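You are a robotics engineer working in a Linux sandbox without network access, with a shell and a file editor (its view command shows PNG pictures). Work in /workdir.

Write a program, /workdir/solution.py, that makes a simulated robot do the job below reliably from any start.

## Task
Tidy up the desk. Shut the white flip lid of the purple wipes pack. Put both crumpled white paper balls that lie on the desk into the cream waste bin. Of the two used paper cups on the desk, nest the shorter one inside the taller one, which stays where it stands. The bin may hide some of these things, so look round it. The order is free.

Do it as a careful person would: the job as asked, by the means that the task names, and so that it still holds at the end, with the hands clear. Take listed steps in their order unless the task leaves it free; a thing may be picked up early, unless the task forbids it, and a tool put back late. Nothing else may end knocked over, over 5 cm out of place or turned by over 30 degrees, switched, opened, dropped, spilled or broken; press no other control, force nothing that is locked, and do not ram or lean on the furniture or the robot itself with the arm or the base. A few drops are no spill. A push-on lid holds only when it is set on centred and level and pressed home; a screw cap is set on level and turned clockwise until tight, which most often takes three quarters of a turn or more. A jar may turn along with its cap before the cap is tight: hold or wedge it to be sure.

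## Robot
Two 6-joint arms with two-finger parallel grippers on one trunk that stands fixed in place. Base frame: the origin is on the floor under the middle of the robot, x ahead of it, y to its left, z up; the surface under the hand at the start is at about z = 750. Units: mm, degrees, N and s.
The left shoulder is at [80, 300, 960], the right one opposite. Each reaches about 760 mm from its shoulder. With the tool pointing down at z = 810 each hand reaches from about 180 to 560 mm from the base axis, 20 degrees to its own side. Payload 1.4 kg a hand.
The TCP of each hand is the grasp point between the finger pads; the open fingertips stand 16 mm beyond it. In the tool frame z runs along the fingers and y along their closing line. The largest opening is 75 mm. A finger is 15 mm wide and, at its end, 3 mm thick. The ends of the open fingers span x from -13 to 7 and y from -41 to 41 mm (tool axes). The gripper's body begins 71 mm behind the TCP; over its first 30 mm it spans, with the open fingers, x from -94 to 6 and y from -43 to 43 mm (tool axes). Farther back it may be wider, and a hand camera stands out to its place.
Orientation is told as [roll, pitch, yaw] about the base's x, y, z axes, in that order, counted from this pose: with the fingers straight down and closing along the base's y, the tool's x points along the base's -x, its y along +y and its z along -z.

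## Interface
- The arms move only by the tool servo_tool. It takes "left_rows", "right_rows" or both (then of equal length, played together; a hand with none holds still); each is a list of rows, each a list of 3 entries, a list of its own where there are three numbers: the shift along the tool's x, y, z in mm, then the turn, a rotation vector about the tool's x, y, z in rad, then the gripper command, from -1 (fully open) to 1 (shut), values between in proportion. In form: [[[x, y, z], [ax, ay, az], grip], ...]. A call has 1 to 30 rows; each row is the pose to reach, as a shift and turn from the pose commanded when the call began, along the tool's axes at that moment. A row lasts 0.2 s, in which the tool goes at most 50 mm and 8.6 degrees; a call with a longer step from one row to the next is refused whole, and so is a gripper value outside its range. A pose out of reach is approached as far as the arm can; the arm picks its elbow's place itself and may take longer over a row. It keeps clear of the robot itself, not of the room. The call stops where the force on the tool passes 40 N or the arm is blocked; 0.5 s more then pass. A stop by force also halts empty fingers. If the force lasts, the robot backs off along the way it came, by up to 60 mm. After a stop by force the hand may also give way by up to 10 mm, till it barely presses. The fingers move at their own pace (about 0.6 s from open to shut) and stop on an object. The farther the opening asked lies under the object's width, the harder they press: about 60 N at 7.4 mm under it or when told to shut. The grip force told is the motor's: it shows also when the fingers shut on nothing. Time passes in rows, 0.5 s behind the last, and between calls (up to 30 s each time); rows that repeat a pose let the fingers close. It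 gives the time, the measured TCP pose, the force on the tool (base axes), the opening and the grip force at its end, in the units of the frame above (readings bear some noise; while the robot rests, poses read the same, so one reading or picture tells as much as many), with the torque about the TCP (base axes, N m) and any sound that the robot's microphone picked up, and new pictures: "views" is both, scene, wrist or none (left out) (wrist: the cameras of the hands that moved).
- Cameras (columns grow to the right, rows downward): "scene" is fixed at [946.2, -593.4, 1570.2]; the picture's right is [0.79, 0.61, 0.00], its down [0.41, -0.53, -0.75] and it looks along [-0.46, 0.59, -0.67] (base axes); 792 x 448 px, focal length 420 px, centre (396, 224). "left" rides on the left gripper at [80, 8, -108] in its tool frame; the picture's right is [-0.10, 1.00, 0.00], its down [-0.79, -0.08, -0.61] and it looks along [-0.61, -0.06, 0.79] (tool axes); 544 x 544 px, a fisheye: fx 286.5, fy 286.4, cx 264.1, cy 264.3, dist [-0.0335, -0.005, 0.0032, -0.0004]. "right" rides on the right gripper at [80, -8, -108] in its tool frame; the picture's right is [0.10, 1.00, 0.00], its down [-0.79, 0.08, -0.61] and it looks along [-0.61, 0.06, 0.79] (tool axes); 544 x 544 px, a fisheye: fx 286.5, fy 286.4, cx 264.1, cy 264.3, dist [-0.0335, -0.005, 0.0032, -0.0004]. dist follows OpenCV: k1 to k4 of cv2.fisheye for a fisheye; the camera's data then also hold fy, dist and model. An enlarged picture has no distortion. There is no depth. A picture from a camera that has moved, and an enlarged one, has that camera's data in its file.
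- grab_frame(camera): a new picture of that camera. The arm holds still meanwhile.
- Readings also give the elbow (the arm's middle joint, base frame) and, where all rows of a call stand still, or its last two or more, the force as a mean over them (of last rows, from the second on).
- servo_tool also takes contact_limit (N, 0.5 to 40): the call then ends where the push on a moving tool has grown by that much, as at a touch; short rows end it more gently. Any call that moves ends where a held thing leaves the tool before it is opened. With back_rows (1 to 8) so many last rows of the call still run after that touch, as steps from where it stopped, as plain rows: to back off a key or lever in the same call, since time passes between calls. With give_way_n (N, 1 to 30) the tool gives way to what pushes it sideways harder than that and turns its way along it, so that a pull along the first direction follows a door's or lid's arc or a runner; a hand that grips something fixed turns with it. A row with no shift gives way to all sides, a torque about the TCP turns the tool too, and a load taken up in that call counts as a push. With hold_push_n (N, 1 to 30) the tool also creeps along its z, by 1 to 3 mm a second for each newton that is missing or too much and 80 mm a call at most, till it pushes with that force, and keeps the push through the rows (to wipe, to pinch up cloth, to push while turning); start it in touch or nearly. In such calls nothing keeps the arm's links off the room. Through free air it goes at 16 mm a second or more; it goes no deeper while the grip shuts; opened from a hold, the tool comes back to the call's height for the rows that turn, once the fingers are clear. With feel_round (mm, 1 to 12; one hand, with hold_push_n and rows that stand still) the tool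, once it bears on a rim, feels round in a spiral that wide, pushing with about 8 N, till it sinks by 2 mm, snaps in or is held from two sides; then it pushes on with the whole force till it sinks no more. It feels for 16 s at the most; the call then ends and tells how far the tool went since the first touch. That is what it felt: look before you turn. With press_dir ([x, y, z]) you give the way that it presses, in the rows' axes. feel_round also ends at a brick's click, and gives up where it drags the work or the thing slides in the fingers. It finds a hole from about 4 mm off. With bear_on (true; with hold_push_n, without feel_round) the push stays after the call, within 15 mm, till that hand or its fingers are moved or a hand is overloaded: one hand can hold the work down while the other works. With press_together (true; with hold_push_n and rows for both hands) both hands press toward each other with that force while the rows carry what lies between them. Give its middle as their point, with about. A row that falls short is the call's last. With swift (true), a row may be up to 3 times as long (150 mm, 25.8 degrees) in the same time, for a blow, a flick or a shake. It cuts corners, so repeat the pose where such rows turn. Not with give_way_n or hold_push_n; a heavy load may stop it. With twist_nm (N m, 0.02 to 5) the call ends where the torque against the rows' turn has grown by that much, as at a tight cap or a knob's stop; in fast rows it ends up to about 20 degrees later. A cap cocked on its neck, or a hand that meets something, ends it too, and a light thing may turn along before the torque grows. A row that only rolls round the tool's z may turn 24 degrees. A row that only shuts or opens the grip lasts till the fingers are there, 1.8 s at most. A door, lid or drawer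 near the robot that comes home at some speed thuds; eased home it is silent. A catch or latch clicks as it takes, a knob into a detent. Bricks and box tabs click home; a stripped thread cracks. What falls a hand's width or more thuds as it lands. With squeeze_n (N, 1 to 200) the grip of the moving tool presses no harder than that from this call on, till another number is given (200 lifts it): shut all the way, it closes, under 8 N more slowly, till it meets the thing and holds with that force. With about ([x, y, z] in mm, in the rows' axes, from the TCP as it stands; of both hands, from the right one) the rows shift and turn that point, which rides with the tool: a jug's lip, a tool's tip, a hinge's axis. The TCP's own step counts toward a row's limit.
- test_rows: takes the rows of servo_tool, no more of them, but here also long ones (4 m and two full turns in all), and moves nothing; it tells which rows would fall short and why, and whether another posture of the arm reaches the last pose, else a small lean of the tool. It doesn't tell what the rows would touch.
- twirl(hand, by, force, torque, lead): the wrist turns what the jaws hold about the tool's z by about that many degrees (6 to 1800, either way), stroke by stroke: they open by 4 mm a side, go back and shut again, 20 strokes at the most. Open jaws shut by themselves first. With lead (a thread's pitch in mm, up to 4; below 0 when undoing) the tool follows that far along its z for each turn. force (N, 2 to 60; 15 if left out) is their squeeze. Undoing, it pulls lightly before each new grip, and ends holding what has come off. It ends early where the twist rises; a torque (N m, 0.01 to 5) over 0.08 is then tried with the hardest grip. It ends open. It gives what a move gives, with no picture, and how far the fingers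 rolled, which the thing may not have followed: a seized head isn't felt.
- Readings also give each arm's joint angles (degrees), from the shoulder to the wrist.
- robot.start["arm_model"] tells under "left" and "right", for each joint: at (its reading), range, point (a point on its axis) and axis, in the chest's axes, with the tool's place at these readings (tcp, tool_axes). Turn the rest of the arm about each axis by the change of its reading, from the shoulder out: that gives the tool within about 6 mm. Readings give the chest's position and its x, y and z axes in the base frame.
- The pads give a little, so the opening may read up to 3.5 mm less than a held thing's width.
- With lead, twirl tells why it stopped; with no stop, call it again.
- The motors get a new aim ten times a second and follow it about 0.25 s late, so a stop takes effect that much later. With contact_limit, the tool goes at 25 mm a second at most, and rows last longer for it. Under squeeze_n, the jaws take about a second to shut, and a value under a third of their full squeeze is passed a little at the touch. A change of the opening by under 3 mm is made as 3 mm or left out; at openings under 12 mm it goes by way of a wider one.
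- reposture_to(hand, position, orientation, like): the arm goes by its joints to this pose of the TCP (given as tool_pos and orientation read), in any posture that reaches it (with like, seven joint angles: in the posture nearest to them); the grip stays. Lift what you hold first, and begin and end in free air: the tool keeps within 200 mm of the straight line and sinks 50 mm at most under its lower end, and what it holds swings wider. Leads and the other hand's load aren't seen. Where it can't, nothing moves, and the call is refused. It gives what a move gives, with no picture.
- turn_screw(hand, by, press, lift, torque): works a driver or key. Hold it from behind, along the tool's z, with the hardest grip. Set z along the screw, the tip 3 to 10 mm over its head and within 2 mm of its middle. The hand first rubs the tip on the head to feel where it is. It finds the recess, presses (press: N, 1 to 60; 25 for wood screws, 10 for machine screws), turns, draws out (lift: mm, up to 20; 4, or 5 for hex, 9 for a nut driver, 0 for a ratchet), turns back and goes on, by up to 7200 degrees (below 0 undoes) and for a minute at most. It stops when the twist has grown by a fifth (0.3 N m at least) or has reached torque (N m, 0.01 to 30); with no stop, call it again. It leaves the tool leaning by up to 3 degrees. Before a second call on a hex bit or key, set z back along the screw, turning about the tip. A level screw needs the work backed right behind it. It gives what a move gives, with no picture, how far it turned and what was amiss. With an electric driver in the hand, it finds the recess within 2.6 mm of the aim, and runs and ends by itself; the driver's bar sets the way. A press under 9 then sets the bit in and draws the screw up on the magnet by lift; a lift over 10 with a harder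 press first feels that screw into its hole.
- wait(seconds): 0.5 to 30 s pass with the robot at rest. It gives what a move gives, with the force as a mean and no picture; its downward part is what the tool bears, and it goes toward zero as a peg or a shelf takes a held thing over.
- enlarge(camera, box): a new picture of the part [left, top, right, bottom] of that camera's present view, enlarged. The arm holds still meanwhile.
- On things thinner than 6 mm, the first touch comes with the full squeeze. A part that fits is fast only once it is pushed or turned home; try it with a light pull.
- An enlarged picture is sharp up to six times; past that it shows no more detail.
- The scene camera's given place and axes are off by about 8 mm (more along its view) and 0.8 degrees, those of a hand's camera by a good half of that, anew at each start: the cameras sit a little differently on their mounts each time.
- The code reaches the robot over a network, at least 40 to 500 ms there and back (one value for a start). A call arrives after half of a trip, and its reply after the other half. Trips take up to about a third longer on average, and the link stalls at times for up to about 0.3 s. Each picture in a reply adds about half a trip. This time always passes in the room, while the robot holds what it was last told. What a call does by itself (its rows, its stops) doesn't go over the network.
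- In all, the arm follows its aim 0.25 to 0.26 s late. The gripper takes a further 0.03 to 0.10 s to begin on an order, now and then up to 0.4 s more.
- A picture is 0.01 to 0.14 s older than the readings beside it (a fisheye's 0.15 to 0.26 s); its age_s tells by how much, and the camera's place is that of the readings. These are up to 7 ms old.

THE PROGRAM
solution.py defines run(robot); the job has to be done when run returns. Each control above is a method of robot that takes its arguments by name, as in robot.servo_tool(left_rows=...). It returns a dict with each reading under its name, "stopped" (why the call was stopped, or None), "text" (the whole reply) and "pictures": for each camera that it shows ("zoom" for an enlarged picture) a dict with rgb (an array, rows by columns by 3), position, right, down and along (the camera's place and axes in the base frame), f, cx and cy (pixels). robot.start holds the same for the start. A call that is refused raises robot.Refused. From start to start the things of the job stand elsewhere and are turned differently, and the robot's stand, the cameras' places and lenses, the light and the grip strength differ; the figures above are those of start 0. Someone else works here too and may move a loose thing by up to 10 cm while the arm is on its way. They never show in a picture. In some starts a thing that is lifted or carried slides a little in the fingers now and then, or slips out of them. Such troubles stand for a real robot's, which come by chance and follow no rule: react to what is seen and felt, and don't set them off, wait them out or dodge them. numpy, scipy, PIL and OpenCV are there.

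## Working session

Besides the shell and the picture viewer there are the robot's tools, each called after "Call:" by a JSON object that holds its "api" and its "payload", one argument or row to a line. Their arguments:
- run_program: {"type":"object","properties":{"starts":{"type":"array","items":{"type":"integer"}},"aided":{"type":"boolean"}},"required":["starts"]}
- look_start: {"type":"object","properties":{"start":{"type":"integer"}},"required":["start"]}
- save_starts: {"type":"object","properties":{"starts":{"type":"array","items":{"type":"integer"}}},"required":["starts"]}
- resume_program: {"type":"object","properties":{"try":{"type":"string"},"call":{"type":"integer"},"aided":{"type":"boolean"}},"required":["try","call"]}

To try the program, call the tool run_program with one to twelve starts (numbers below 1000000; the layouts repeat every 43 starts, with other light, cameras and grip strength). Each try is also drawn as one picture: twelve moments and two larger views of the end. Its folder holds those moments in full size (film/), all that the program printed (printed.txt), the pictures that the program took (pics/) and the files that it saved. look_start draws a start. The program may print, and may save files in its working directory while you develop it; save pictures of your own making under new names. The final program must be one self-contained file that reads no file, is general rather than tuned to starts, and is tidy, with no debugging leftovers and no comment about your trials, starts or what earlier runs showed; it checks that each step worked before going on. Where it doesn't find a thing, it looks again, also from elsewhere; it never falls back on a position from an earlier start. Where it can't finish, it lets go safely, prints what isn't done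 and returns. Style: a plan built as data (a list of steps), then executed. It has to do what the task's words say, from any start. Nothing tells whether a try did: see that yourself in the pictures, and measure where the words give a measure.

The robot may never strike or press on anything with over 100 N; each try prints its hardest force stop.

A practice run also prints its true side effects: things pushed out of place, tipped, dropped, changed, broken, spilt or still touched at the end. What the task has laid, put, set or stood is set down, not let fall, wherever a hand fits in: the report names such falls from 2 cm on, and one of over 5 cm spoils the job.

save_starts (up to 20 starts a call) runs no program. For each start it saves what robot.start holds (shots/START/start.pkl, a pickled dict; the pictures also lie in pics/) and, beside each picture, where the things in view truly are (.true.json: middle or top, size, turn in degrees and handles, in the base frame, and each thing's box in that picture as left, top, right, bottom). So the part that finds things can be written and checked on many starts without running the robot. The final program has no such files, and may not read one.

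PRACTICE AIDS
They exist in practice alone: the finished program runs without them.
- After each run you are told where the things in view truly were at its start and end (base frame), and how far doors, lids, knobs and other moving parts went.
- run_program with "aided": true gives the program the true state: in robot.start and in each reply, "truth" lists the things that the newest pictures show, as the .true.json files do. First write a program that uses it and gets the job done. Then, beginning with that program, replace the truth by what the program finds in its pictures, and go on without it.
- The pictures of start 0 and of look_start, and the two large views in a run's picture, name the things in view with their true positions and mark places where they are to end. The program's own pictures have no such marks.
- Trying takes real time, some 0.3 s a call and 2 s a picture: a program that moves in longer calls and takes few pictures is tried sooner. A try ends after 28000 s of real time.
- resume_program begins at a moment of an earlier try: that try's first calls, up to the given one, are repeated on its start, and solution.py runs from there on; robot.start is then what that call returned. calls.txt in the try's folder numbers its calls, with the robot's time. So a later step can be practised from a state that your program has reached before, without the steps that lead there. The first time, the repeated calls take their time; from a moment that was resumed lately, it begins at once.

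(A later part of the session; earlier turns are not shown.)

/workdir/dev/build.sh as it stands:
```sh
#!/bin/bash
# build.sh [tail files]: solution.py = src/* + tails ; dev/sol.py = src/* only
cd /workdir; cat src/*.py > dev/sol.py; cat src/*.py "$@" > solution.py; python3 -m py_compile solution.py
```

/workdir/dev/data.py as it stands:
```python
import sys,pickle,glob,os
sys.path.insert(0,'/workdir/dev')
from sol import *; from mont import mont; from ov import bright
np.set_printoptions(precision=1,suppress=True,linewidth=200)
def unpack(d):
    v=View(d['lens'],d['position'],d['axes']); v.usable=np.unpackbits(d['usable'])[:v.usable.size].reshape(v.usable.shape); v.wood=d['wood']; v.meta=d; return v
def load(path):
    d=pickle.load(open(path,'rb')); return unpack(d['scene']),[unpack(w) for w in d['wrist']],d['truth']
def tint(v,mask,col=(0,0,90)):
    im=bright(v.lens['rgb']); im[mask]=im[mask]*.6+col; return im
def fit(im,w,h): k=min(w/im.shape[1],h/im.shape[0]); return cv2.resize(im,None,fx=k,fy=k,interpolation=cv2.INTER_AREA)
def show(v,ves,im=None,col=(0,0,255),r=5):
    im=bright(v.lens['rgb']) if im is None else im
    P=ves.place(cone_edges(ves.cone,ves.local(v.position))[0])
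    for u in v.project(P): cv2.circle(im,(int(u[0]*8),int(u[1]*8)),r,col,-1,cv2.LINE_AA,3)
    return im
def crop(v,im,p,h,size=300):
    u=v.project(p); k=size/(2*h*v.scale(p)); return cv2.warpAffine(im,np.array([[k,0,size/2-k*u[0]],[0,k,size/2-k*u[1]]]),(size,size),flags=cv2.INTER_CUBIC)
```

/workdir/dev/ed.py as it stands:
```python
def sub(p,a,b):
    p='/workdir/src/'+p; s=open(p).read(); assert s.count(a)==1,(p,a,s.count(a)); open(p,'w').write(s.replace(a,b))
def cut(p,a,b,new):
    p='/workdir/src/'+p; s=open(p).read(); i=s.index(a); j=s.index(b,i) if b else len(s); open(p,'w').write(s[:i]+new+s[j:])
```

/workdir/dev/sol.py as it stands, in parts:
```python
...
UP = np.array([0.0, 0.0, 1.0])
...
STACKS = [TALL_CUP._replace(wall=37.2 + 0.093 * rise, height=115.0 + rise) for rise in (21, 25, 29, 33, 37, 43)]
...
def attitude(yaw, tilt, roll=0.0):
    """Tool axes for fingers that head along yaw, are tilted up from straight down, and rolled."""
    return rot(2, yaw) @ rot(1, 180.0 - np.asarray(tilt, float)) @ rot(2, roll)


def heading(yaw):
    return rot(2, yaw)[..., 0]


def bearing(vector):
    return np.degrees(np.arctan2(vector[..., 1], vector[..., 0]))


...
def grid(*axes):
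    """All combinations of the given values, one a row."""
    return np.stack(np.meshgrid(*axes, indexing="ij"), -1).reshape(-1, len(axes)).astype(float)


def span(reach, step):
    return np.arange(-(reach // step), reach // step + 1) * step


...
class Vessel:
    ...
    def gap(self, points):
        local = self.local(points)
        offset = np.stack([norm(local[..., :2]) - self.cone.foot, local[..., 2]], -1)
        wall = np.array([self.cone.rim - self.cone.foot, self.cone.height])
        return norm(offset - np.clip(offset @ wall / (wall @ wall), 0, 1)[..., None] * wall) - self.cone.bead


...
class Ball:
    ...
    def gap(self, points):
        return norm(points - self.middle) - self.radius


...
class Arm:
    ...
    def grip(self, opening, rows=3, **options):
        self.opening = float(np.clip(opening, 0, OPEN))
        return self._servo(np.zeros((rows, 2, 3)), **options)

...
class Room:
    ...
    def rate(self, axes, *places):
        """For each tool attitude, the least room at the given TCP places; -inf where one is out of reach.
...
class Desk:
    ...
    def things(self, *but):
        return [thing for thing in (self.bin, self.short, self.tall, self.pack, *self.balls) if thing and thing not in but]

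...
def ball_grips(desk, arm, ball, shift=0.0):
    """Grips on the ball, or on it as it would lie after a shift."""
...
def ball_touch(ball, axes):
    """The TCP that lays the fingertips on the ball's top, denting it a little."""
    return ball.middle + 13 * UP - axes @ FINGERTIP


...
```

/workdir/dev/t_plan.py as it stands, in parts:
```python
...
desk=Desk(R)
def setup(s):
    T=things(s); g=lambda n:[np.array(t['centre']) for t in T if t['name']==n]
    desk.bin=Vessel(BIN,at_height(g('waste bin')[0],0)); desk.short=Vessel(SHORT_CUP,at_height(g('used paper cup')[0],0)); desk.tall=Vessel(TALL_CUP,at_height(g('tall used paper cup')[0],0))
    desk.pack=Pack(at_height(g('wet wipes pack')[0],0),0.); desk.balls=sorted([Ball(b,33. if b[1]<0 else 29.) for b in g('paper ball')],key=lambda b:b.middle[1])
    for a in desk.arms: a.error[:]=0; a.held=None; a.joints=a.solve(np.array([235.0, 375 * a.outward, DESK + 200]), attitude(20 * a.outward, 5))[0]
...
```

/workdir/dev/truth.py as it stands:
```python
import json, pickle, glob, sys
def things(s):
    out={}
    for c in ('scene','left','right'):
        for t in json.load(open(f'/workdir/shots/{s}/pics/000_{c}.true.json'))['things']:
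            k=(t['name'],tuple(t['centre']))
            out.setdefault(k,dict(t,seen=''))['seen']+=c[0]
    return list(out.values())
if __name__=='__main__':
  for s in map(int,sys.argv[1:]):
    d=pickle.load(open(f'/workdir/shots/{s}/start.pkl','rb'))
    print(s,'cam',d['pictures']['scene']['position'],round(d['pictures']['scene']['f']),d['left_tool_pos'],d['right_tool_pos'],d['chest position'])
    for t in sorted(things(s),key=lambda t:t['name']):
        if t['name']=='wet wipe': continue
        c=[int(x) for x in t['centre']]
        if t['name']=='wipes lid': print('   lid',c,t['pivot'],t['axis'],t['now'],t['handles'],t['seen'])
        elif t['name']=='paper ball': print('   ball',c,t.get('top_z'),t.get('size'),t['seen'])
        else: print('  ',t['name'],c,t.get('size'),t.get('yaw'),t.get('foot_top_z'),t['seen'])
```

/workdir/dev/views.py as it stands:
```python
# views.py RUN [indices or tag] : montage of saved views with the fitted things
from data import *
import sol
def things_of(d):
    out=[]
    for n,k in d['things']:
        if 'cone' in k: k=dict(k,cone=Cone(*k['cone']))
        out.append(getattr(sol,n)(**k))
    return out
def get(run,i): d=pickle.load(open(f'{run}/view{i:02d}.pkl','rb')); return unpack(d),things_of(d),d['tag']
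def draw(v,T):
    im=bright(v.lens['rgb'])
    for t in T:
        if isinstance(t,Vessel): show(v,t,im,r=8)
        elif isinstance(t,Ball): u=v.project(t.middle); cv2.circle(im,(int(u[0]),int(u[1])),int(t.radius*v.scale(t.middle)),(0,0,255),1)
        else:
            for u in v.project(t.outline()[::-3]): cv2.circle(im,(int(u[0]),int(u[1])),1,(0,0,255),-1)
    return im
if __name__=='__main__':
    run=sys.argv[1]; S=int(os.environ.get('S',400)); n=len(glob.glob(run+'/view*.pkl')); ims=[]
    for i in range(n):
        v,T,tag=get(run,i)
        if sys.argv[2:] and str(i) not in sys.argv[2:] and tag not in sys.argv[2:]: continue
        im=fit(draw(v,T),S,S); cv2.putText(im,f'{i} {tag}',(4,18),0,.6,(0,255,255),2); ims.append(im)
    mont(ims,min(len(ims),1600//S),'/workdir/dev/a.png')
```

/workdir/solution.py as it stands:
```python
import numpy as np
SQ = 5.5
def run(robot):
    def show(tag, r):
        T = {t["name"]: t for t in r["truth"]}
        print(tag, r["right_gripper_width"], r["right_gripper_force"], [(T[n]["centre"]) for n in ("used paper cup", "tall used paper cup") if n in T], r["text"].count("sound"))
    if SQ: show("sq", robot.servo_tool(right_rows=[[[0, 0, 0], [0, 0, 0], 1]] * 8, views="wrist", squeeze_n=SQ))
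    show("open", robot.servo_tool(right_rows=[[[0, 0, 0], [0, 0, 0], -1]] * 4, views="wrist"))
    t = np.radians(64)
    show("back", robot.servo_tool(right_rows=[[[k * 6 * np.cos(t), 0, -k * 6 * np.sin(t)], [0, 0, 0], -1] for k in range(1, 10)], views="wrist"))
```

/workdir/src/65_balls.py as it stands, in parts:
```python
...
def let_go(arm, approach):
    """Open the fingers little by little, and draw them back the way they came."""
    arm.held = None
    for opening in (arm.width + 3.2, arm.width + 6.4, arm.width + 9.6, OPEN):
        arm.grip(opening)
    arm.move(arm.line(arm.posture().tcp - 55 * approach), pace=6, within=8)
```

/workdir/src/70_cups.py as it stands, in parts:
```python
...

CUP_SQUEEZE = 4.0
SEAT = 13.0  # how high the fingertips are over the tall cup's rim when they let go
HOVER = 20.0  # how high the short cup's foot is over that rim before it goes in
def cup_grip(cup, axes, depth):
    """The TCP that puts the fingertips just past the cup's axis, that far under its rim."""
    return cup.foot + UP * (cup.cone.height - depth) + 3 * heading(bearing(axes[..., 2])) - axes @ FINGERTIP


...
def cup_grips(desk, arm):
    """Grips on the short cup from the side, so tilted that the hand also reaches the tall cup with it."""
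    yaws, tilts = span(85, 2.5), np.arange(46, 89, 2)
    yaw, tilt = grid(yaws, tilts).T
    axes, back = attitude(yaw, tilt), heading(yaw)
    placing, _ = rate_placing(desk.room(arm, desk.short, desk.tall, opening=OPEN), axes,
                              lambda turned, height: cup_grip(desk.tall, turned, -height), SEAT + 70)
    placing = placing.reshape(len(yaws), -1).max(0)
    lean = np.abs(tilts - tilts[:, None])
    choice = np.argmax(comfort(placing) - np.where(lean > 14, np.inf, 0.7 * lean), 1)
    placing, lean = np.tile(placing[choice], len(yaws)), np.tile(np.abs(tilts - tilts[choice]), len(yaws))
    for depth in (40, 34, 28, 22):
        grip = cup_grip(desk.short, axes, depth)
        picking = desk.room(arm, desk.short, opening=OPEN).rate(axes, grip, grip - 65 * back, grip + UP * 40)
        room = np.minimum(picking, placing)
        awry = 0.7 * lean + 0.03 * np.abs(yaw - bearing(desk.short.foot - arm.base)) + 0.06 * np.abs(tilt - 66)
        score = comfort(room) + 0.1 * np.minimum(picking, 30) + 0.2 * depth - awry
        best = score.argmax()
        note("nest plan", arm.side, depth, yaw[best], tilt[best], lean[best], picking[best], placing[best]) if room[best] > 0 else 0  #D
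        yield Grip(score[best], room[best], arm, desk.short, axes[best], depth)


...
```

Call:
{"api": "resume_program", "payload": {
  "try": "021_start30",
  "call": 110,
  "aided": true
}}

```text
start 30: the program ran to its end; ended at 176 s after 3 calls; force stops 0; side effects: none; picture: runs/027_start30/film.png
truly, at the start (base frame, mm): wipes lid middle [710.0, 204.0, 845.0], turned to 100.0 degrees (shut 0.0, open 150.0); paper ball middle [772.0, -298.0, 773.0]; waste bin middle [503.0, -82.0, 878.0], turned 96.0 degrees; paper ball middle [537.0, 205.0, 768.0]; used paper cup middle [547.0, -411.0, 799.0], turned 98.0 degrees; tall used paper cup middle [710.0, -216.0, 808.0], turned -9.0 degrees; discarded note middle [476.0, -53.0, 754.0], its own corners [[529.0, -63.0, 754.0], [486.0, 0.0, 754.0], [423.0, -43.0, 754.0], [466.0, -105.0, 754.0]], 100% lying open; wet wipe middle [710.0, 170.0, 799.0], its own corners [[642.0, 132.0, 798.0], [643.0, 203.0, 802.0], [778.0, 203.0, 802.0], [777.0, 132.0, 798.0]], 36% lying open; wet wipes pack middle [710.0, 170.0, 781.0], turned -90.0 degrees; charging plug middle [715.0, -469.0, 754.0], turned 90.0 degrees
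truly, at the end (base frame, mm): wipes lid middle [710.0, 169.0, 816.0], turned to -0.0 degrees (shut 0.0, open 150.0); paper ball middle [772.0, -298.0, 773.0]; waste bin middle [503.0, -82.0, 878.0], turned 96.0 degrees; paper ball middle [470.0, -52.0, 773.0]; used paper cup middle [705.0, -213.0, 848.0], turned 134.0 degrees; tall used paper cup middle [705.0, -213.0, 808.0], turned -16.0 degrees; charging plug middle [715.0, -469.0, 754.0], turned 90.0 degrees; drinking bottle middle [905.0, -385.0, 845.0], turned -90.0 degrees; forward arrow key middle [921.0, -170.0, 766.0], slid to -0.0 (shut 0.0, open 1.0); bottle cap middle [905.0, -387.0, 940.0], turned -90.0 degrees; down arrow key middle [921.0, -151.0, 766.0], slid to -0.0 (shut 0.0, open 1.0); up arrow key middle [921.0, -132.0, 766.0], slid to -0.0 (shut 0.0, open 1.0); end key middle [939.0, -171.0, 766.0], slid to -0.0 (shut 0.0, open 1.0); back arrow key middle [920.0, -113.0, 766.0], slid to -0.0 (shut 0.0, open 1.0); click pad middle [868.0, -26.0, 766.0], slid to -0.0 (shut 0.0, open 1.0); second shift key middle [939.0, -140.0, 766.0], slid to -0.0 (shut 0.0, open 1.0)
truly, parts that move: wipes lid turns from 0 (shut) to 150 (open) degrees: 100 at the start, -0 to 100 on the way, -0 at the end; forward arrow key slides from 0 (shut) to 1 (open) mm: -0 at the start, -0 to -0 on the way, -0 at the end; down arrow key slides from 0 (shut) to 1 (open) mm: -0 at the start, -0 to -0 on the way, -0 at the end; up arrow key slides from 0 (shut) to 1 (open) mm: -0 at the start, -0 to -0 on the way, -0 at the end; end key slides from 0 (shut) to 1 (open) mm: -0 at the start, -0 to -0 on the way, -0 at the end; back arrow key slides from 0 (shut) to 1 (open) mm: -0 at the start, -0 to -0 on the way, -0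 at the end; second shift key slides from 0 (shut) to 1 (open) mm: -0 at the start, -0 to -0 on the way, -0 at the end; second alt key slides from 0 (shut) to 1 (open) mm: -0 at the start, -0 to -0 on the way, -0 at the end
sq 59.8 3.7 [[709.0, -215.0, 870.0], [710.0, -216.0, 808.0]] 0
open 74.5 0.0 [[710.0, -216.0, 848.0], [710.0, -216.0, 808.0]] 0
back 74.5 0.1 [[705.0, -213.0, 848.0], [705.0, -213.0, 808.0]] 0
```

```bash
cd /workdir; cat > dev/rel.py <<'E'
import numpy as np
def run(robot):
    def show(tag, r):
        T = {t["name"]: t for t in r["truth"]}
        print(tag, r["right_gripper_width"], r["right_gripper_force"], [(T[n]["centre"]) for n in ("used paper cup", "tall used paper cup") if n in T], r["text"].count("sound"))
    show("sq", robot.servo_tool(right_rows=[[[0, 0, 0], [0, 0, 0], 1 - 2 * __W__ / 75]] * 6, views="wrist", squeeze_n=30))
    show("open", robot.servo_tool(right_rows=[[[0, 0, 0], [0, 0, 0], -1]] * 4, views="wrist"))
    t = np.radians(64)
    show("back", robot.servo_tool(right_rows=[[[k * 6 * np.cos(t), 0, -k * 6 * np.sin(t)], [0, 0, 0], -1] for k in range(1, 10)], views="wrist"))
E
sed 's/__W__/54/' dev/rel.py > solution.py
```

```text
(no output)
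```

Call:
{"api": "resume_program", "payload": {
  "try": "021_start30",
  "call": 110,
  "aided": true
}}

```text
start 30: the program ran to its end; ended at 176 s after 3 calls; force stops 0; side effects: none; picture: runs/028_start30/film.png
truly, at the start (base frame, mm): wipes lid middle [710.0, 204.0, 845.0], turned to 100.0 degrees (shut 0.0, open 150.0); paper ball middle [772.0, -298.0, 773.0]; waste bin middle [503.0, -82.0, 878.0], turned 96.0 degrees; paper ball middle [537.0, 205.0, 768.0]; used paper cup middle [547.0, -411.0, 799.0], turned 98.0 degrees; tall used paper cup middle [710.0, -216.0, 808.0], turned -9.0 degrees; discarded note middle [476.0, -53.0, 754.0], its own corners [[529.0, -63.0, 754.0], [486.0, 0.0, 754.0], [423.0, -43.0, 754.0], [466.0, -105.0, 754.0]], 100% lying open; wet wipe middle [710.0, 170.0, 799.0], its own corners [[642.0, 132.0, 798.0], [643.0, 203.0, 802.0], [778.0, 203.0, 802.0], [777.0, 132.0, 798.0]], 36% lying open; wet wipes pack middle [710.0, 170.0, 781.0], turned -90.0 degrees; charging plug middle [715.0, -469.0, 754.0], turned 90.0 degrees
truly, at the end (base frame, mm): wipes lid middle [710.0, 169.0, 816.0], turned to -0.0 degrees (shut 0.0, open 150.0); paper ball middle [772.0, -298.0, 773.0]; waste bin middle [503.0, -82.0, 878.0], turned 96.0 degrees; paper ball middle [470.0, -52.0, 773.0]; used paper cup middle [709.0, -217.0, 848.0], turned 136.0 degrees; tall used paper cup middle [709.0, -217.0, 808.0], turned -13.0 degrees; charging plug middle [715.0, -469.0, 754.0], turned 90.0 degrees; drinking bottle middle [905.0, -385.0, 845.0], turned -90.0 degrees; forward arrow key middle [921.0, -170.0, 766.0], slid to -0.0 (shut 0.0, open 1.0); bottle cap middle [905.0, -387.0, 940.0],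 turned -90.0 degrees; down arrow key middle [921.0, -151.0, 766.0], slid to -0.0 (shut 0.0, open 1.0); up arrow key middle [921.0, -132.0, 766.0], slid to -0.0 (shut 0.0, open 1.0); end key middle [939.0, -171.0, 766.0], slid to -0.0 (shut 0.0, open 1.0); back arrow key middle [920.0, -113.0, 766.0], slid to -0.0 (shut 0.0, open 1.0); click pad middle [868.0, -26.0, 766.0], slid to -0.0 (shut 0.0, open 1.0); second shift key middle [939.0, -140.0, 766.0], slid to -0.0 (shut 0.0, open 1.0)
truly, parts that move: wipes lid turns from 0 (shut) to 150 (open) degrees: 100 at the start, -0 to 100 on the way, -0 at the end; forward arrow key slides from 0 (shut) to 1 (open) mm: -0 at the start, -0 to -0 on the way, -0 at the end; down arrow key slides from 0 (shut) to 1 (open) mm: -0 at the start, -0 to -0 on the way, -0 at the end; up arrow key slides from 0 (shut) to 1 (open) mm: -0 at the start, -0 to -0 on the way, -0 at the end; end key slides from 0 (shut) to 1 (open) mm: -0 at the start, -0 to -0 on the way, -0 at the end; back arrow key slides from 0 (shut) to 1 (open) mm: -0 at the start, -0 to -0 on the way, -0 at the end; second shift key slides from 0 (shut) to 1 (open) mm: -0 at the start, -0 to -0 on the way, -0 at the end; second alt key slides from 0 (shut) to 1 (open) mm: -0 at the start, -0 to -0 on the way, -0 at the end
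sq 54.7 6.7 [[708.0, -216.0, 869.0], [710.0, -216.0, 808.0]] 0
open 74.9 0.1 [[710.0, -215.0, 848.0], [710.0, -216.0, 808.0]] 0
back 74.9 0.1 [[709.0, -217.0, 848.0], [709.0, -217.0, 808.0]] 0
```

```bash
cd /workdir/dev; python3 - <<'E'
from ed import *
sub('65_balls.py','''    """Open the fingers little by little, and draw them back the way they came."""
    arm.held = None
    for opening in (arm.width + 3.2, arm.width + 6.4, arm.width + 9.6, OPEN):
        arm.grip(opening)
''','''    """Open the fingers, and draw them back the way they came."""
    arm.held = None
    arm.grip(OPEN, rows=6)
''')
sub('70_cups.py','CUP_SQUEEZE = 4.0','CUP_SQUEEZE = 3.5')
sub('70_cups.py','SEAT = 13.0','SEAT = 12.0')
sub('70_cups.py','+ 3 * heading(bearing(axes[..., 2])) - axes','+ heading(bearing(axes[..., 2])) - axes')
sub('70_cups.py','(40, 34, 28, 22)','(38, 33, 28, 22)')
E
cd ..; grep -n "stack\|FAILED\|==" runs/021_start30/out.txt | cut -c1-200 | head -30; echo; grep -n "FAILED\|==\|stroke\|roll\|seen\|paper\|^survey" runs/021_start9/out.txt | cut -c1-260 | head -70
```

```text
1:== look over the desk
12:== put a paper ball into the bin 12
31:== look over the desk
36:== put the other paper ball into the bin 12
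38:FAILED put the other paper ball into the bin there is too little room at a paper ball
39:== shut the lid of the wipes pack 12
50:== look over the desk
54:== nest the short cup in the tall one 12
88:[view 26 stack]
89:stack [ 691.5 -204.2  750. ] [0.41, 0.49, 0.72, 0.72, 0.56, 0.51, 0.57, 0.51]
108:stack [ 692.3 -203.4  750. ] [0.54, 0.76, 0.44, 0.43, 0.4, 0.34, 0.29, 0.3]
111:stack [ 693.4 -201.8  750. ] [0.59, 0.82, 0.38, 0.32, 0.33, 0.36, 0.31, 0.3]
119:FAILED nest the short cup in the tall one the short cup does not sit in the tall one
120:== put the other paper ball into the bin 12
123:FAILED put the other paper ball into the bin there is too little room at a paper ball
124:== nest the short cup in the tall one 12
125:FAILED nest the short cup in the tall one there is too little room at the cups
126:== put the other paper ball into the bin 8
160:stack [ 691.5 -204.2  750. ] [0.46, 0.48, 0.72, 0.72, 0.57, 0.51, 0.63, 0.52]
181:== look over the desk
182:stack [ 691.5 -204.2  750. ] [0.43, 0.49, 0.72, 0.72, 0.55, 0.51, 0.65, 0.51]
186:== nest the short cup in the tall one 8
187:FAILED nest the short cup in the tall one there is too little room at the cups
188:== nest the short cup in the tall one 4
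189:FAILED nest the short cup in the tall one there is too little room at the cups
190:== nest the short cup in the tall one 1
191:FAILED nest the short cup in the tall one there is too little room at the cups
192:== nest the short cup in the tall one 1
193:FAILED nest the short cup in the tall one there is too little room at the cups

1:== look over the desk
11:survey [] ('Vessel', array([502. , -52.5, 877.5])) ('Vessel', array([ 533.3, -347.4,  799. ])) ('Vessel', array([ 686.9, -276.5,  807.5])) ('Pack', array([713.5, 175.5, 784. ])) ('Ball', array([541. , 209.2, 769.1])) ('Ball', array([ 772.3, -301.6,  772.4])
12:== put a paper ball into the bin 12
19:paper [ 1 -1] 2221 1.0 [3.5 4.3] -0.87
21:seen [2.4 0.4 0. ] 17.67
29:== look over the desk
33:survey [] ('Vessel', array([502.1, -52.7, 877.5])) ('Vessel', array([ 533.3, -347.3,  799. ])) ('Vessel', array([ 686.9, -276.5,  807.5])) ('Pack', array([713.5, 175.5, 784. ])) ('Ball', array([ 772.3, -301.6,  772.4]))
34:== put the other paper ball into the bin 12
35:FAILED put the other paper ball into the bin there is too little room at a paper ball
36:== shut the lid of the wipes pack 12
39:lid seen [ 4.5 -6.   0. ] 0.0 0.43 [12.  6.  0.] -6.0 0.21
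46:== look over the desk
49:survey [] ('Vessel', array([502.9, -53.4, 877.5])) ('Vessel', array([ 533.3, -347.3,  799. ])) ('Vessel', array([ 686.9, -276.5,  807.5])) ('Pack', array([718. , 169.5, 784. ])) ('Ball', array([ 772.3, -301.6,  772.4]))
50:== nest the short cup in the tall one 12
87:survey [] ('Vessel', array([502. , -52.6, 877.5])) ('Vessel', array([ 687. , -277.2,  824. ])) ('Pack', array([718. , 169.5, 784. ])) ('Ball', array([ 772.3, -301.6,  772.4]))
88:== put the other paper ball into the bin 12
90:stroke -120.12 120 1.11 20.76 [ 96.6  20.5 -15.6] 0.99
91:FAILED put the other paper ball into the bin there is too little room at a paper ball
92:== put the other paper ball into the bin 8
94:stroke -120.12 120 1.11 20.76 [ 96.6  20.5 -15.6] 0.99
95:FAILED put the other paper ball into the bin there is too little room at a paper ball
96:== put the other paper ball into the bin 4
98:stroke -120.12 120 1.11 20.76 [ 96.6  20.5 -15.6] 0.99
99:FAILED put the other paper ball into the bin there is too little room at a paper ball
100:== put the other paper ball into the bin 1
102:stroke -120.12 120 1.11 20.76 [ 96.6  20.5 -15.6] 0.99
103:roll [-37.6 -64.9   0. ] 1.11
105:paper [-34  34] 867 0.0 [0.7 0.7] -0.39
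106:[view 28 roll]
107:seen None
108:FAILED put the other paper ball into the bin a paper ball is not where it was
109:== look over the desk
111:survey [] ('Vessel', array([502.7, -53.3, 877.5])) ('Vessel', array([ 687. , -277.2,  824. ])) ('Pack', array([718. , 169.5, 784. ])) ('Ball', array([ 772.3, -301.6,  772.4]))
112:== put the other paper ball into the bin 1
114:stroke -120.12 120 1.11 20.52 [ 96.6  20.5 -15.6] 0.99
115:roll [-37.6 -64.9   0. ] 1.11
117:paper [-34  34] 940 0.0 [0.6 0.7] -0.38
118:[view 30 roll]
119:seen None
120:FAILED put the other paper ball into the bin a paper ball is not where it was
121:== look over the desk
123:survey [] ('Vessel', array([501.8, -52.3, 877.5])) ('Vessel', array([ 687. , -277.2,  824. ])) ('Pack', array([718. , 169.5, 784. ])) ('Ball', array([ 772.3, -301.6,  772.4]))
124:END ['put the other paper ball into the bin'] 19.79
```

```bash
cd /workdir/dev; S=520 python3 views.py ../runs/021_start9 0 27 28; cat t_plan.py | head -60
```

```text
from data import *
from truth import things
import sol,time
sol.DEBUG["out"]=None
class R: start=pickle.load(open('/workdir/shots/0/start.pkl','rb'))
desk=Desk(R)
def setup(s):
    T=things(s); g=lambda n:[np.array(t['centre']) for t in T if t['name']==n]
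    desk.bin=Vessel(BIN,at_height(g('waste bin')[0],0)); desk.short=Vessel(SHORT_CUP,at_height(g('used paper cup')[0],0)); desk.tall=Vessel(TALL_CUP,at_height(g('tall used paper cup')[0],0))
    desk.pack=Pack(at_height(g('wet wipes pack')[0],0),0.); desk.balls=sorted([Ball(b,33. if b[1]<0 else 29.) for b in g('paper ball')],key=lambda b:b.middle[1])
    for a in desk.arms: a.error[:]=0; a.held=None; a.joints=a.solve(np.array([235.0, 375 * a.outward, DESK + 200]), attitude(20 * a.outward, 5))[0]
def desc(gs):
    g=max(gs,key=lambda g:g.score); z=g.axes[:,2]
    return '%3d(d%d y%d t%d r%d)'%(max(g.room,-99),g.depth,round(bearing(z)),round(np.degrees(np.arccos(-z[2]))),np.degrees(np.arcsin(g.axes[2,1])))
if __name__=='__main__':
  sol.note=lambda *w:None; L,Rr=desk.arms
  for s in (map(int,sys.argv[1:]) if sys.argv[1:] else range(31)):
    setup(s); t=time.time(); out=['near',desc(ball_grips(desk,L,desk.balls[-1])),'lid',desc(lid_grips(desk,L)),'far',desc(ball_grips(desk,Rr,desk.balls[0]))]
    sh=desk.short; desk.short=None; out+=[desc(ball_grips(desk,Rr,desk.balls[0]))]; desk.short=sh
    out+=['cup',desc(cup_grips(desk,Rr))]; desk.balls=[]; out+=[desc(cup_grips(desk,Rr))]
    print(s,*out)
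  print(time.time()-t)
```

View /workdir/dev/a.png

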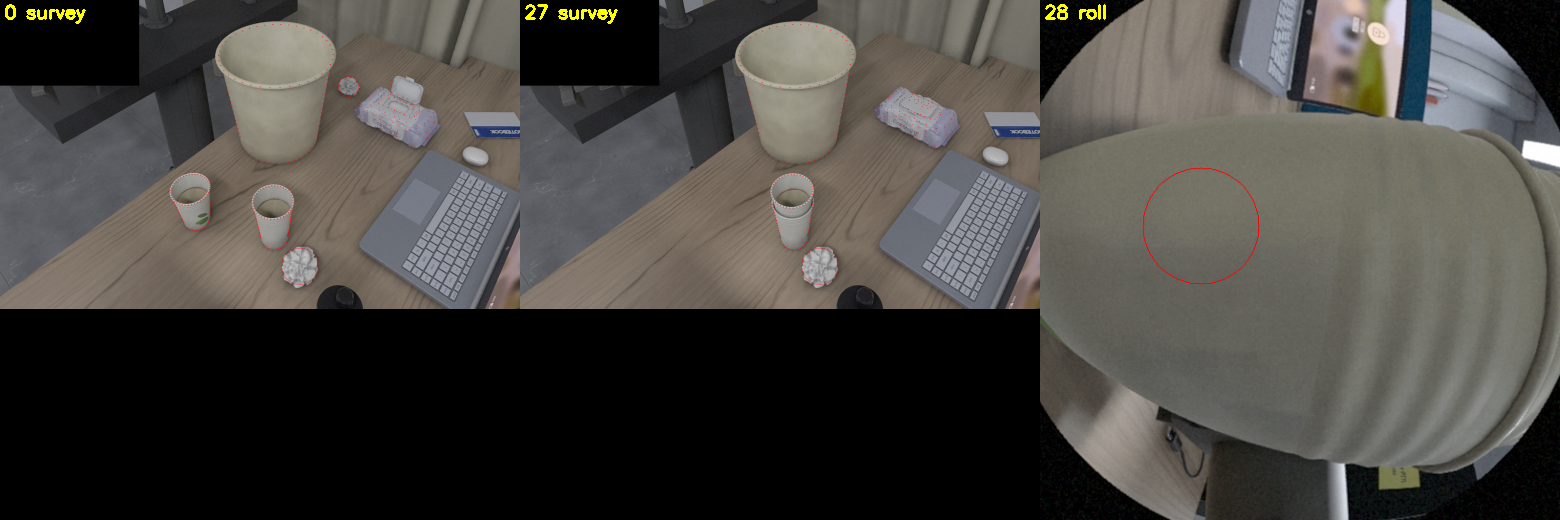

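```bash
cd /workdir/dev; python3 t_plan.py 2>&1 | cut -c1-200
```

```text
0 near  15(d0 y-9 t5 r0) lid  23(d0 y-10 t38 r0) far  28(d0 y18 t49 r0)  27(d0 y0 t45 r0) cup  21(d40 y30 t66 r0)  21(d40 y30 t66 r0)
1 near  15(d0 y-9 t5 r0) lid  23(d0 y-10 t40 r0) far  -1(d0 y18 t49 r22)  -1(d0 y18 t49 r22) cup  29(d40 y25 t66 r0)  29(d40 y25 t66 r0)
2 near  15(d0 y-9 t5 r0) lid  23(d0 y-10 t38 r0) far  10(d0 y27 t53 r11)  10(d0 y27 t53 r11) cup  30(d40 y40 t66 r0)  30(d40 y40 t66 r0)
3 near  15(d0 y-9 t5 r0) lid  23(d0 y-10 t38 r0) far  -3(d0 y-18 t45 r-10)  25(d0 y0 t45 r0) cup  16(d22 y-2 t76 r0)  26(d22 y-2 t74 r0)
4 near  15(d0 y-9 t5 r0) lid  23(d0 y-10 t40 r0) far  28(d0 y-9 t49 r0)  27(d0 y0 t45 r0) cup  26(d22 y-42 t74 r0)  26(d22 y-42 t74 r0)
5 near  15(d0 y-9 t5 r0) lid  24(d0 y-30 t48 r0) far  14(d-7 y9 t57 r-12)  14(d-7 y9 t57 r-12) cup  13(d22 y-20 t76 r0)  13(d22 y-20 t76 r0)
6 near  15(d0 y-9 t5 r0) lid  23(d0 y-10 t38 r0) far   9(d0 y-9 t45 r-10)  27(d0 y0 t45 r0) cup  12(d22 y-7 t76 r0)  26(d22 y-7 t74 r0)
7 near  15(d0 y-9 t5 r0) lid  23(d0 y-10 t38 r0) far  27(d0 y0 t45 r0)  27(d0 y0 t45 r0) cup  12(d22 y38 t76 r0)  25(d22 y42 t74 r0)
8 near  15(d0 y-9 t5 r0) lid  23(d0 y-10 t40 r0) far  24(d0 y9 t49 r0)  24(d0 y9 t49 r0) cup   4(d40 y22 t66 r0)   4(d40 y22 t66 r0)
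9 near  15(d0 y-9 t5 r0) lid  25(d0 y-30 t50 r0) far -13(d0 y0 t61 r-13) -13(d0 y0 t61 r-13) cup  28(d40 y-5 t66 r0)  28(d40 y-5 t66 r0)
10 near  15(d0 y-9 t5 r0) lid  24(d0 y-30 t48 r0) far  -7(d-7 y9 t57 r0)  14(d-7 y9 t57 r-12) cup  21(d40 y7 t66 r0)  21(d40 y7 t66 r0)
11 near  15(d0 y-9 t5 r0) lid  23(d0 y-10 t38 r0) far  27(d0 y9 t45 r0)  27(d0 y0 t45 r0) cup  24(d40 y32 t66 r0)  24(d40 y32 t66 r0)
12 near  15(d0 y-9 t5 r0) lid  23(d0 y-10 t38 r0) far   9(d0 y-27 t49 r-11)  27(d0 y0 t45 r0) cup  21(d40 y-2 t66 r0)  21(d40 y-2 t66 r0)
13 near  15(d0 y-9 t5 r0) lid  22(d0 y-5 t30 r0) far  27(d0 y45 t49 r0)  27(d0 y45 t49 r0) cup  31(d40 y22 t66 r0)  31(d40 y22 t66 r0)
14 near  15(d0 y-9 t5 r0) lid  23(d0 y-10 t38 r0) far  27(d0 y9 t45 r0)  27(d0 y0 t45 r0) cup  31(d40 y38 t66 r0)  31(d40 y38 t66 r0)
15 near  15(d0 y-9 t5 r0) lid  22(d0 y-5 t25 r0) far  25(d0 y0 t33 r0)  25(d0 y9 t33 r0) cup  30(d40 y-38 t66 r0)  30(d40 y-38 t66 r0)
16 near  15(d0 y-9 t5 r0) lid  23(d0 y-10 t38 r0) far  27(d0 y0 t45 r0)  27(d0 y0 t45 r0) cup  31(d40 y38 t66 r0)  31(d40 y38 t66 r0)
17 near  15(d0 y-9 t5 r0) lid  25(d0 y-30 t50 r0) far   9(d-14 y18 t61 r25)   9(d-14 y18 t61 r25) cup  30(d40 y-28 t66 r0)  30(d40 y-28 t66 r0)
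18 near  15(d0 y-9 t5 r0) lid  25(d0 y-30 t50 r0) far   3(d0 y-9 t57 r12)  14(d-7 y0 t57 r-12) cup  22(d40 y-2 t66 r0)  22(d40 y-2 t66 r0)
19 near  15(d0 y-9 t5 r0) lid  24(d0 y-30 t48 r0) far   3(d-14 y-9 t57 r0)  14(d-7 y9 t57 r-12) cup  11(d22 y2 t76 r0)  11(d22 y2 t76 r0)
20 near  15(d0 y-9 t5 r0) lid  24(d0 y-30 t48 r0) far   9(d-14 y18 t57 r0)  14(d-7 y9 t57 r-12) cup  14(d34 y5 t70 r0)  14(d34 y5 t70 r0)
21 near  15(d0 y-9 t5 r0) lid  23(d0 y-10 t40 r0) far   5(d0 y18 t53 r11)  12(d0 y27 t53 r0) cup  31(d40 y-15 t66 r0)  31(d40 y-15 t66 r0)
22 near  15(d0 y-9 t5 r0) lid  23(d0 y-10 t40 r0) far   0(d0 y0 t53 r0)  14(d0 y27 t53 r0) cup  31(d40 y-12 t66 r0)  31(d40 y-12 t66 r0)
23 near  15(d0 y-9 t5 r0) lid  23(d0 y-10 t38 r0) far  13(d0 y36 t53 r0)  13(d0 y36 t53 r0) cup  31(d40 y32 t66 r0)  31(d40 y32 t66 r0)
24 near  15(d0 y-9 t5 r0) lid  22(d0 y-5 t28 r0) far  28(d0 y54 t49 r0)  28(d0 y54 t49 r0) cup  31(d40 y58 t66 r0)  31(d40 y58 t66 r0)
25 near  15(d0 y-9 t5 r0) lid  23(d0 y-10 t35 r0) far  28(d0 y-18 t49 r0)  27(d0 y0 t45 r0) cup  31(d40 y2 t66 r0)  31(d40 y2 t66 r0)
26 near  15(d0 y-9 t5 r0) lid  23(d0 y-10 t38 r0) far  24(d0 y9 t49 r0)  27(d0 y18 t49 r0) cup  29(d40 y-15 t56 r0)  29(d40 y-15 t56 r0)
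27 near  15(d0 y-9 t5 r0) lid  22(d0 y-5 t28 r0) far  25(d0 y0 t33 r0)  25(d0 y0 t33 r0) cup  15(d40 y42 t68 r0)  15(d40 y42 t68 r0)
28 near  15(d0 y-9 t5 r0) lid  23(d0 y-10 t38 r0) far  26(d0 y27 t49 r0)  27(d0 y0 t45 r0) cup  14(d40 y2 t68 r0)  14(d40 y2 t68 r0)
29 near  15(d0 y-9 t5 r0) lid  23(d0 y-10 t38 r0) far  27(d0 y0 t45 r0)  27(d0 y0 t45 r0) cup  11(d22 y40 t76 r0)  24(d22 y42 t74 r0)
30 near  15(d0 y-9 t5 r0) lid  25(d0 y-30 t50 r0) far  10(d-14 y18 t61 r25)  10(d-14 y18 t61 r25) cup  31(d40 y-12 t66 r0)  31(d40 y-12 t66 r0)
1.3994004726409912
```

```bash
cd /workdir/dev; cat > t24.py <<'E'
from t_plan import *
sol.note=lambda *w:None; L,Rr=desk.arms
for s in map(int,sys.argv[1:]):
    setup(s); ball=desk.balls[0]; print(s,'ball',ball.middle,'tall',desk.tall.foot,'short',desk.short.foot,'bin',desk.bin.foot)
    for state in ('before','after'):
        if state=='after': desk.short=None; desk.tall=Vessel(STACKS[3],desk.tall.foot)
        room=desk.room(Rr,ball,opening=0)
        yaw,tilt,roll=grid(span(60,3),np.arange(45,92,3),span(110,10)).T; axes=attitude(yaw,tilt,roll)
        for off in ([0,0,0],[0,-10,0],[0,10,0],[-10,0,0],[-7,-7,0],[0,-16,-4],[0,16,-4]):
            t=ball_touch(ball,axes)+off; r=room.rate(axes,t,t+25*UP); b=np.argsort(-r)[:1]
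            print('  ',state,off,[(yaw[i],tilt[i],roll[i],round(r[i],1)) for i in b].__repr__().replace('np.float64',''))
E
python3 t24.py 9 8
```

```text
9 ball [ 772. -298.  773.] tall [ 687. -276.  750.] short [ 535. -347.  750.] bin [503. -56. 750.]
   before [0, 0, 0] [((24.0), (66.0), (80.0), (6.4))]
   before [0, -10, 0] [((24.0), (69.0), (70.0), (12.3))]
   before [0, 10, 0] [((27.0), (69.0), (80.0), (2.4))]
   before [-10, 0, 0] [((30.0), (69.0), (80.0), (11.7))]
   before [-7, -7, 0] [((30.0), (72.0), (60.0), (12.9))]
   before [0, -16, -4] [((24.0), (69.0), (60.0), (13.1))]
   before [0, 16, -4] [((27.0), (66.0), (90.0), (0.7))]
   after [0, 0, 0] [((27.0), (78.0), (80.0), (15.5))]
   after [0, -10, 0] [((27.0), (78.0), (70.0), (20.1))]
   after [0, 10, 0] [((27.0), (81.0), (90.0), (10.1))]
   after [-10, 0, 0] [((30.0), (78.0), (90.0), (17.2))]
   after [-7, -7, 0] [((27.0), (78.0), (90.0), (20.0))]
   after [0, -16, -4] [((24.0), (78.0), (70.0), (19.1))]
   after [0, 16, -4] [((27.0), (78.0), (90.0), (4.4))]
8 ball [ 722. -348.  773.] tall [ 712. -169.  750.] short [ 445. -394.  750.] bin [ 486. -162.  750.]
   before [0, 0, 0] [((21.0), (57.0), (40.0), (63.3))]
   before [0, -10, 0] [((15.0), (54.0), (50.0), (63.9))]
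   before [0, 10, 0] [((24.0), (60.0), (50.0), (63.2))]
   before [-10, 0, 0] [((21.0), (54.0), (50.0), (63.9))]
   before [-7, -7, 0] [((18.0), (54.0), (50.0), (63.9))]
   before [0, -16, -4] [((18.0), (54.0), (90.0), (57.9))]
   before [0, 16, -4] [((27.0), (60.0), (60.0), (55.6))]
   after [0, 0, 0] [((27.0), (66.0), (70.0), (63.5))]
   after [0, -10, 0] [((24.0), (63.0), (80.0), (64.2))]
   after [0, 10, 0] [((27.0), (63.0), (60.0), (63.3))]
   after [-10, 0, 0] [((30.0), (66.0), (80.0), (64.1))]
   after [-7, -7, 0] [((27.0), (63.0), (80.0), (64.4))]
   after [0, -16, -4] [((18.0), (54.0), (90.0), (57.9))]
   after [0, 16, -4] [((27.0), (60.0), (60.0), (55.6))]
```

```bash
cd /workdir/dev; bash build.sh; cat > t25.py <<'E'
from t_plan import *
sol.note=lambda *w:None; L,Rr=desk.arms
s=int(sys.argv[1]); setup(s); ball=desk.balls[0]; desk.short=None; desk.tall=Vessel(STACKS[3],desk.tall.foot)
room=desk.room(Rr,ball,opening=0)
yaw,tilt,roll=grid(span(48,6),np.arange(45,82,3),span(90,15)).T; axes=attitude(yaw,tilt,roll); t=ball_touch(ball,axes)
for dx in (0,-8):
  Rr.error[9]=dx
  r0=room.rate(axes,t,t+35*UP); print('dx',dx,r0.max())
  for w in span(80,20)+180:
    way=heading(w); r=np.minimum(r0,room.rate(axes,t+37*way,t+75*way)); i=r.argmax()
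    print(w,yaw[i],tilt[i],roll[i],round(r[i],1),[(round(min(th.gap(ball.middle+l*way) for th in desk.things(ball))-33),round(max(-99,next(ball_grips(desk,Rr,ball,l*way)).room))) for l in (40,80,120)])
E
python3 t25.py 9; grep -n "^look\|anchor" ../runs/021_start9/out.txt | cut -c1-150
```

```text
dx 0 10.664774354456465
100 18.0 66.0 75.0 -11.5 [(17, -15), (28, -14), (53, -5)]
120 12.0 57.0 90.0 -11.9 [(3, -19), (2, -12), (23, -11)]
140 24.0 78.0 75.0 -9.5 [(-8, -18), (-25, -11), (-7, -9)]
160 24.0 81.0 90.0 -8.2 [(-15, -10), (-18, -11), (-29, 2)]
180 24.0 69.0 75.0 -0.2 [(-13, -14), (-29, -7), (-21, 9)]
200 24.0 78.0 90.0 10.7 [(-4, -12), (-12, -1), (6, 24)]
220 24.0 78.0 90.0 10.7 [(9, -11), (14, 7), (36, 20)]
240 24.0 78.0 90.0 10.7 [(23, -13), (39, 12), (65, 27)]
260 24.0 78.0 90.0 10.7 [(36, -8), (60, 4), (91, 7)]
dx -8 10.664774354456682
100 18.0 66.0 75.0 -11.5 [(17, -16), (28, -14), (53, -5)]
120 12.0 57.0 90.0 -11.9 [(3, -14), (2, -12), (23, -11)]
140 24.0 78.0 75.0 -9.5 [(-8, -19), (-25, -11), (-7, -9)]
160 24.0 81.0 90.0 -8.2 [(-15, -17), (-18, -13), (-29, 2)]
180 18.0 81.0 90.0 -1.1 [(-13, -11), (-29, -7), (-21, 9)]
200 24.0 78.0 90.0 10.7 [(-4, -12), (-12, -2), (6, 20)]
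220 24.0 78.0 90.0 10.7 [(9, -11), (14, 3), (36, 20)]
240 24.0 78.0 90.0 10.7 [(23, -15), (39, 5), (65, 26)]
260 18.0 81.0 90.0 7.0 [(36, -9), (60, -1), (91, 7)]
2:  anchor [0. 0. 0. 0. 0. 0.]
3:  anchor [0. 0. 0. 0. 0. 0.]
18:look left True [-1.2  0.5  0.5]
38:look left True [ 1.  -0.6 -0.2]
55:look right True [-2.6  0.3  1.1]
104:look right True [-0.3  2.   3.2]
116:look right True [-0.2  1.8 -0.5]
```

```bash
cd /workdir; sed -n '/== nest the short cup in the tall one 12/,$p' runs/021_start8/out.txt | grep -v "^\[view\|^pack\|^ball grip\|^stack" | cut -c1-170 | head -90; cat runs/021_start8/printed.txt
```

```text
== nest the short cup in the tall one 12
nest plan right 22 20.0 82.0 6 2.83 1.96
FAILED nest the short cup in the tall one there is too little room at the cups
== nest the short cup in the tall one 12
nest plan right 22 20.0 82.0 6 2.83 1.96
FAILED nest the short cup in the tall one there is too little room at the cups
== nest the short cup in the tall one 8
nest plan right 22 20.0 82.0 6 2.83 1.96
FAILED nest the short cup in the tall one there is too little room at the cups
== nest the short cup in the tall one 4
nest plan right 22 20.0 82.0 6 2.83 1.96
FAILED nest the short cup in the tall one there is too little room at the cups
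== nest the short cup in the tall one 1
nest plan right 22 20.0 82.0 6 2.83 1.96
look right False [0. 0. 0.]
cup 98.0 [ 449.1 -403.6  747.1] [ 0.7 -4.3 -2.9] [-0.3 -0.1  0. ] 0.85
cup 98.0 [ 450.1 -401.9  747.4] [1.2 2.  0.3] [-0.6  0.1  0. ] 0.96
cup 98.0 [ 449.7 -401.8  747.5] [-0.2  0.3  0.1] [-0.8  0.3  0. ] 0.94
cup 98.0 [ 450.1 -402.2  748. ] [-0.  -0.7  0.5] [-0.5 -0.1  0. ] 0.96
off [ 0.1 -0.1  0.8]
held 0.87 [ 1.6 -1.1 -0.1] [-0.9  0.8  0. ] 0.94 62.1
placing 70.0 -8.0 0 11.01 75.13
held 0.87 [ 0.3  0.1 -0.1] [ 0.2 -0.2  0. ] 0.95 62.1
cup 115.0 [ 718.8 -173.7  752.3] [4.  0.5 2.3] [ 0.6 -0.2  0. ] 0.68
cup 115.0 [ 719.8 -175.9  750.4] [ 1.4 -2.1 -1.9] [0.6 0.1 0. ] 0.82
  over [-1.3  2.   1.7]
cup 115.0 [ 725.2 -178.1  748.2] [ 5.2 -1.6 -2.2] [-0.  -0.1  0. ] 0.79
  over [-5.7  1.4  0.1]
cup 115.0 [ 708.8 -174.2  741.1] [-10.5   3.5  -7.4] [0.3 5.8 0. ] 0.61
  over [ -9.   -2.  -30.9]
trouble the right arm was held up: it lags behind
  anchor [ 0.1 -1.8  3.2 -2.4 -0.5 -0.6]
FAILED nest the short cup in the tall one the right arm was held up: it lags behind
== look over the desk
cups (array([ 691.1, -173.4,  750. ]), 0.73, 0.99) (array([ 441.8, -398.7,  750. ]), 0.91, 0.77)
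survey [] ('Vessel', array([ 488.5, -155.6,  877.5])) ('Vessel', array([ 441.8, -398.7,  799. ])) ('Vessel', array([ 699.7, -178.9,  807.5])) ('Pack', array([662.5, 112.5
== nest the short cup in the tall one 1
nest plan right 40 -42.5 72.0 12 13.07 13.16
nest plan right 34 17.5 74.0 10 15.6 13.16
nest plan right 28 20.0 76.0 8 18.24 13.16
nest plan right 22 22.5 78.0 6 20.98 13.16
look right False [0. 0. 0.]
cup 98.0 [ 442.6 -402.9  748.3] [ 0.5 -4.2 -1.7] [-0.1 -0.3  0. ] 0.95
cup 98.0 [ 443.3 -400.9  747.7] [ 0.9  2.4 -0.6] [-0.5 -0.   0. ] 0.96
cup 98.0 [ 444.2 -402.   748.5] [ 0.7 -1.2  0.8] [-0.4 -0.2  0. ] 0.96
cup 98.0 [ 443.  -400.9  748.1] [-1.1  0.7 -0.4] [-0.  -0.1  0. ] 0.93
off [-0.6  0.1  0.5]
held 0.87 [ 1.7 -0.7 -0.1] [-0.3  0.8 -0. ] 0.96 62.1
placing 70.0 -5.0 0 15.85 75.49
held 0.9 [ 3.5  0.2 -0.7] [ 0.4 -1.9  0. ] 0.87 62.1
cup 115.0 [ 700.3 -178.7  754. ] [ 1.1 -0.5  4. ] [0.7 0.5 0. ] 0.78
cup 115.0 [ 700.3 -183.8  753.9] [-0.4 -4.5 -0.1] [0.1 0.2 0. ] 0.8
  over [0.3 5.3 3.4]
cup 115.0 [ 701.9 -182.8  751.8] [ 1.3  0.8 -2.1] [ 0.3 -0.1  0. ] 0.89
  over [ 0.1 -2.  -0.4]
cup 115.0 [ 701.5 -179.3  754.2] [-1.3 -0.9  2.2] [ 4.7 -1.   0. ] 0.9
  over [ 1.1  1.4 -3.8]
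cup 115.0 [ 700.2 -185.4  750.6] [-1.  -4.9 -3.5] [ 3.4 -0.7  0. ] 0.86
  over [ 0.6 -0.7  3.1]
survey [] ('Vessel', array([ 488.6, -155.6,  877.5])) ('Vessel', array([ 698.3, -184.4,  822. ])) ('Pack', array([662.5, 112.5, 784. ]))
END [] 24.9
Could not nest the short cup in the tall one this time: there is too little room at the cups.
Could not nest the short cup in the tall one this time: there is too little room at the cups.
Could not nest the short cup in the tall one this time: there is too little room at the cups.
Could not nest the short cup in the tall one this time: there is too little room at the cups.
Could not nest the short cup in the tall one this time: the right arm was held up: it lags behind.
The desk is tidy.
```

```bash
cd /workdir; grep -n "^\[view" runs/021_start8/out.txt | tr '\n' ' '; cat dev/t19.py | head -40
```

```text
6:[view 0 survey] 7:[view 1 round] 8:[view 2 round] 9:[view 3 round] 23:[view 4 ball] 25:[view 5 at] 27:[view 6 lifted] 30:[view 7 again] 31:[view 8 dropped] 35:[view 9 survey] 43:[view 10 ball] 45:[view 11 at] 47:[view 12 lifted] 50:[view 13 again] 51:[view 14 dropped] 55:[view 15 survey] 61:[view 16 lid] 62:[view 17 lid] 64:[view 18 lid] 67:[view 19 survey] 84:[view 20 cup] 86:[view 21 cup] 88:[view 22 cup] 90:[view 23 cup] 93:[view 24 held] 96:[view 25 held] 98:[view 26 cup] 100:[view 27 cup] 103:[view 28 cup] 106:[view 29 cup] 114:[view 30 survey] 122:[view 31 cup] 124:[view 32 cup] 126:[view 33 cup] 128:[view 34 cup] 131:[view 35 held] 134:[view 36 held] 136:[view 37 cup] 138:[view 38 cup] 141:[view 39 cup] 144:[view 40 cup] 147:[view 41 cup] 150:[view 42 stack] 152:[view 43 survey] from t_plan import *
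ims=[]
for s in map(int,sys.argv[1:]):
    setup(s); im=np.full((500,530,3),255,np.uint8); P=lambda p:(int(230-p[1]*.5),int(480-p[0]*.5))
    for v,c in ((desk.bin,(0,150,150)),(desk.short,(0,150,0)),(desk.tall,(200,0,0))):
        cv2.circle(im,P(v.foot),int((v.cone.rim+v.cone.bead)*.5),c,2); cv2.circle(im,P(v.foot),int(v.cone.foot*.5),c,1)
    for b in desk.balls: cv2.circle(im,P(b.middle),int(b.radius*.5),(0,0,255),2)
    cv2.polylines(im,[np.array([P(p) for p in desk.pack.place([[100,50,0],[100,-50,0],[-100,-50,0],[-100,50,0]])])],1,(200,0,200),2)
    for a in desk.arms: cv2.circle(im,P(a.base),8,(0,0,0),-1)
    cv2.circle(im,P(desk.balls[0].middle+[133,-87,0]),17,(90,90,90),2)
    cv2.putText(im,str(s),(5,25),0,.9,(0,0,0),2); ims.append(im)
    print(s,'bin',desk.bin.foot[:2],'short',desk.short.foot[:2],'tall',desk.tall.foot[:2],'far',desk.balls[0].middle[:2])
mont(ims,3,'a.png')
```

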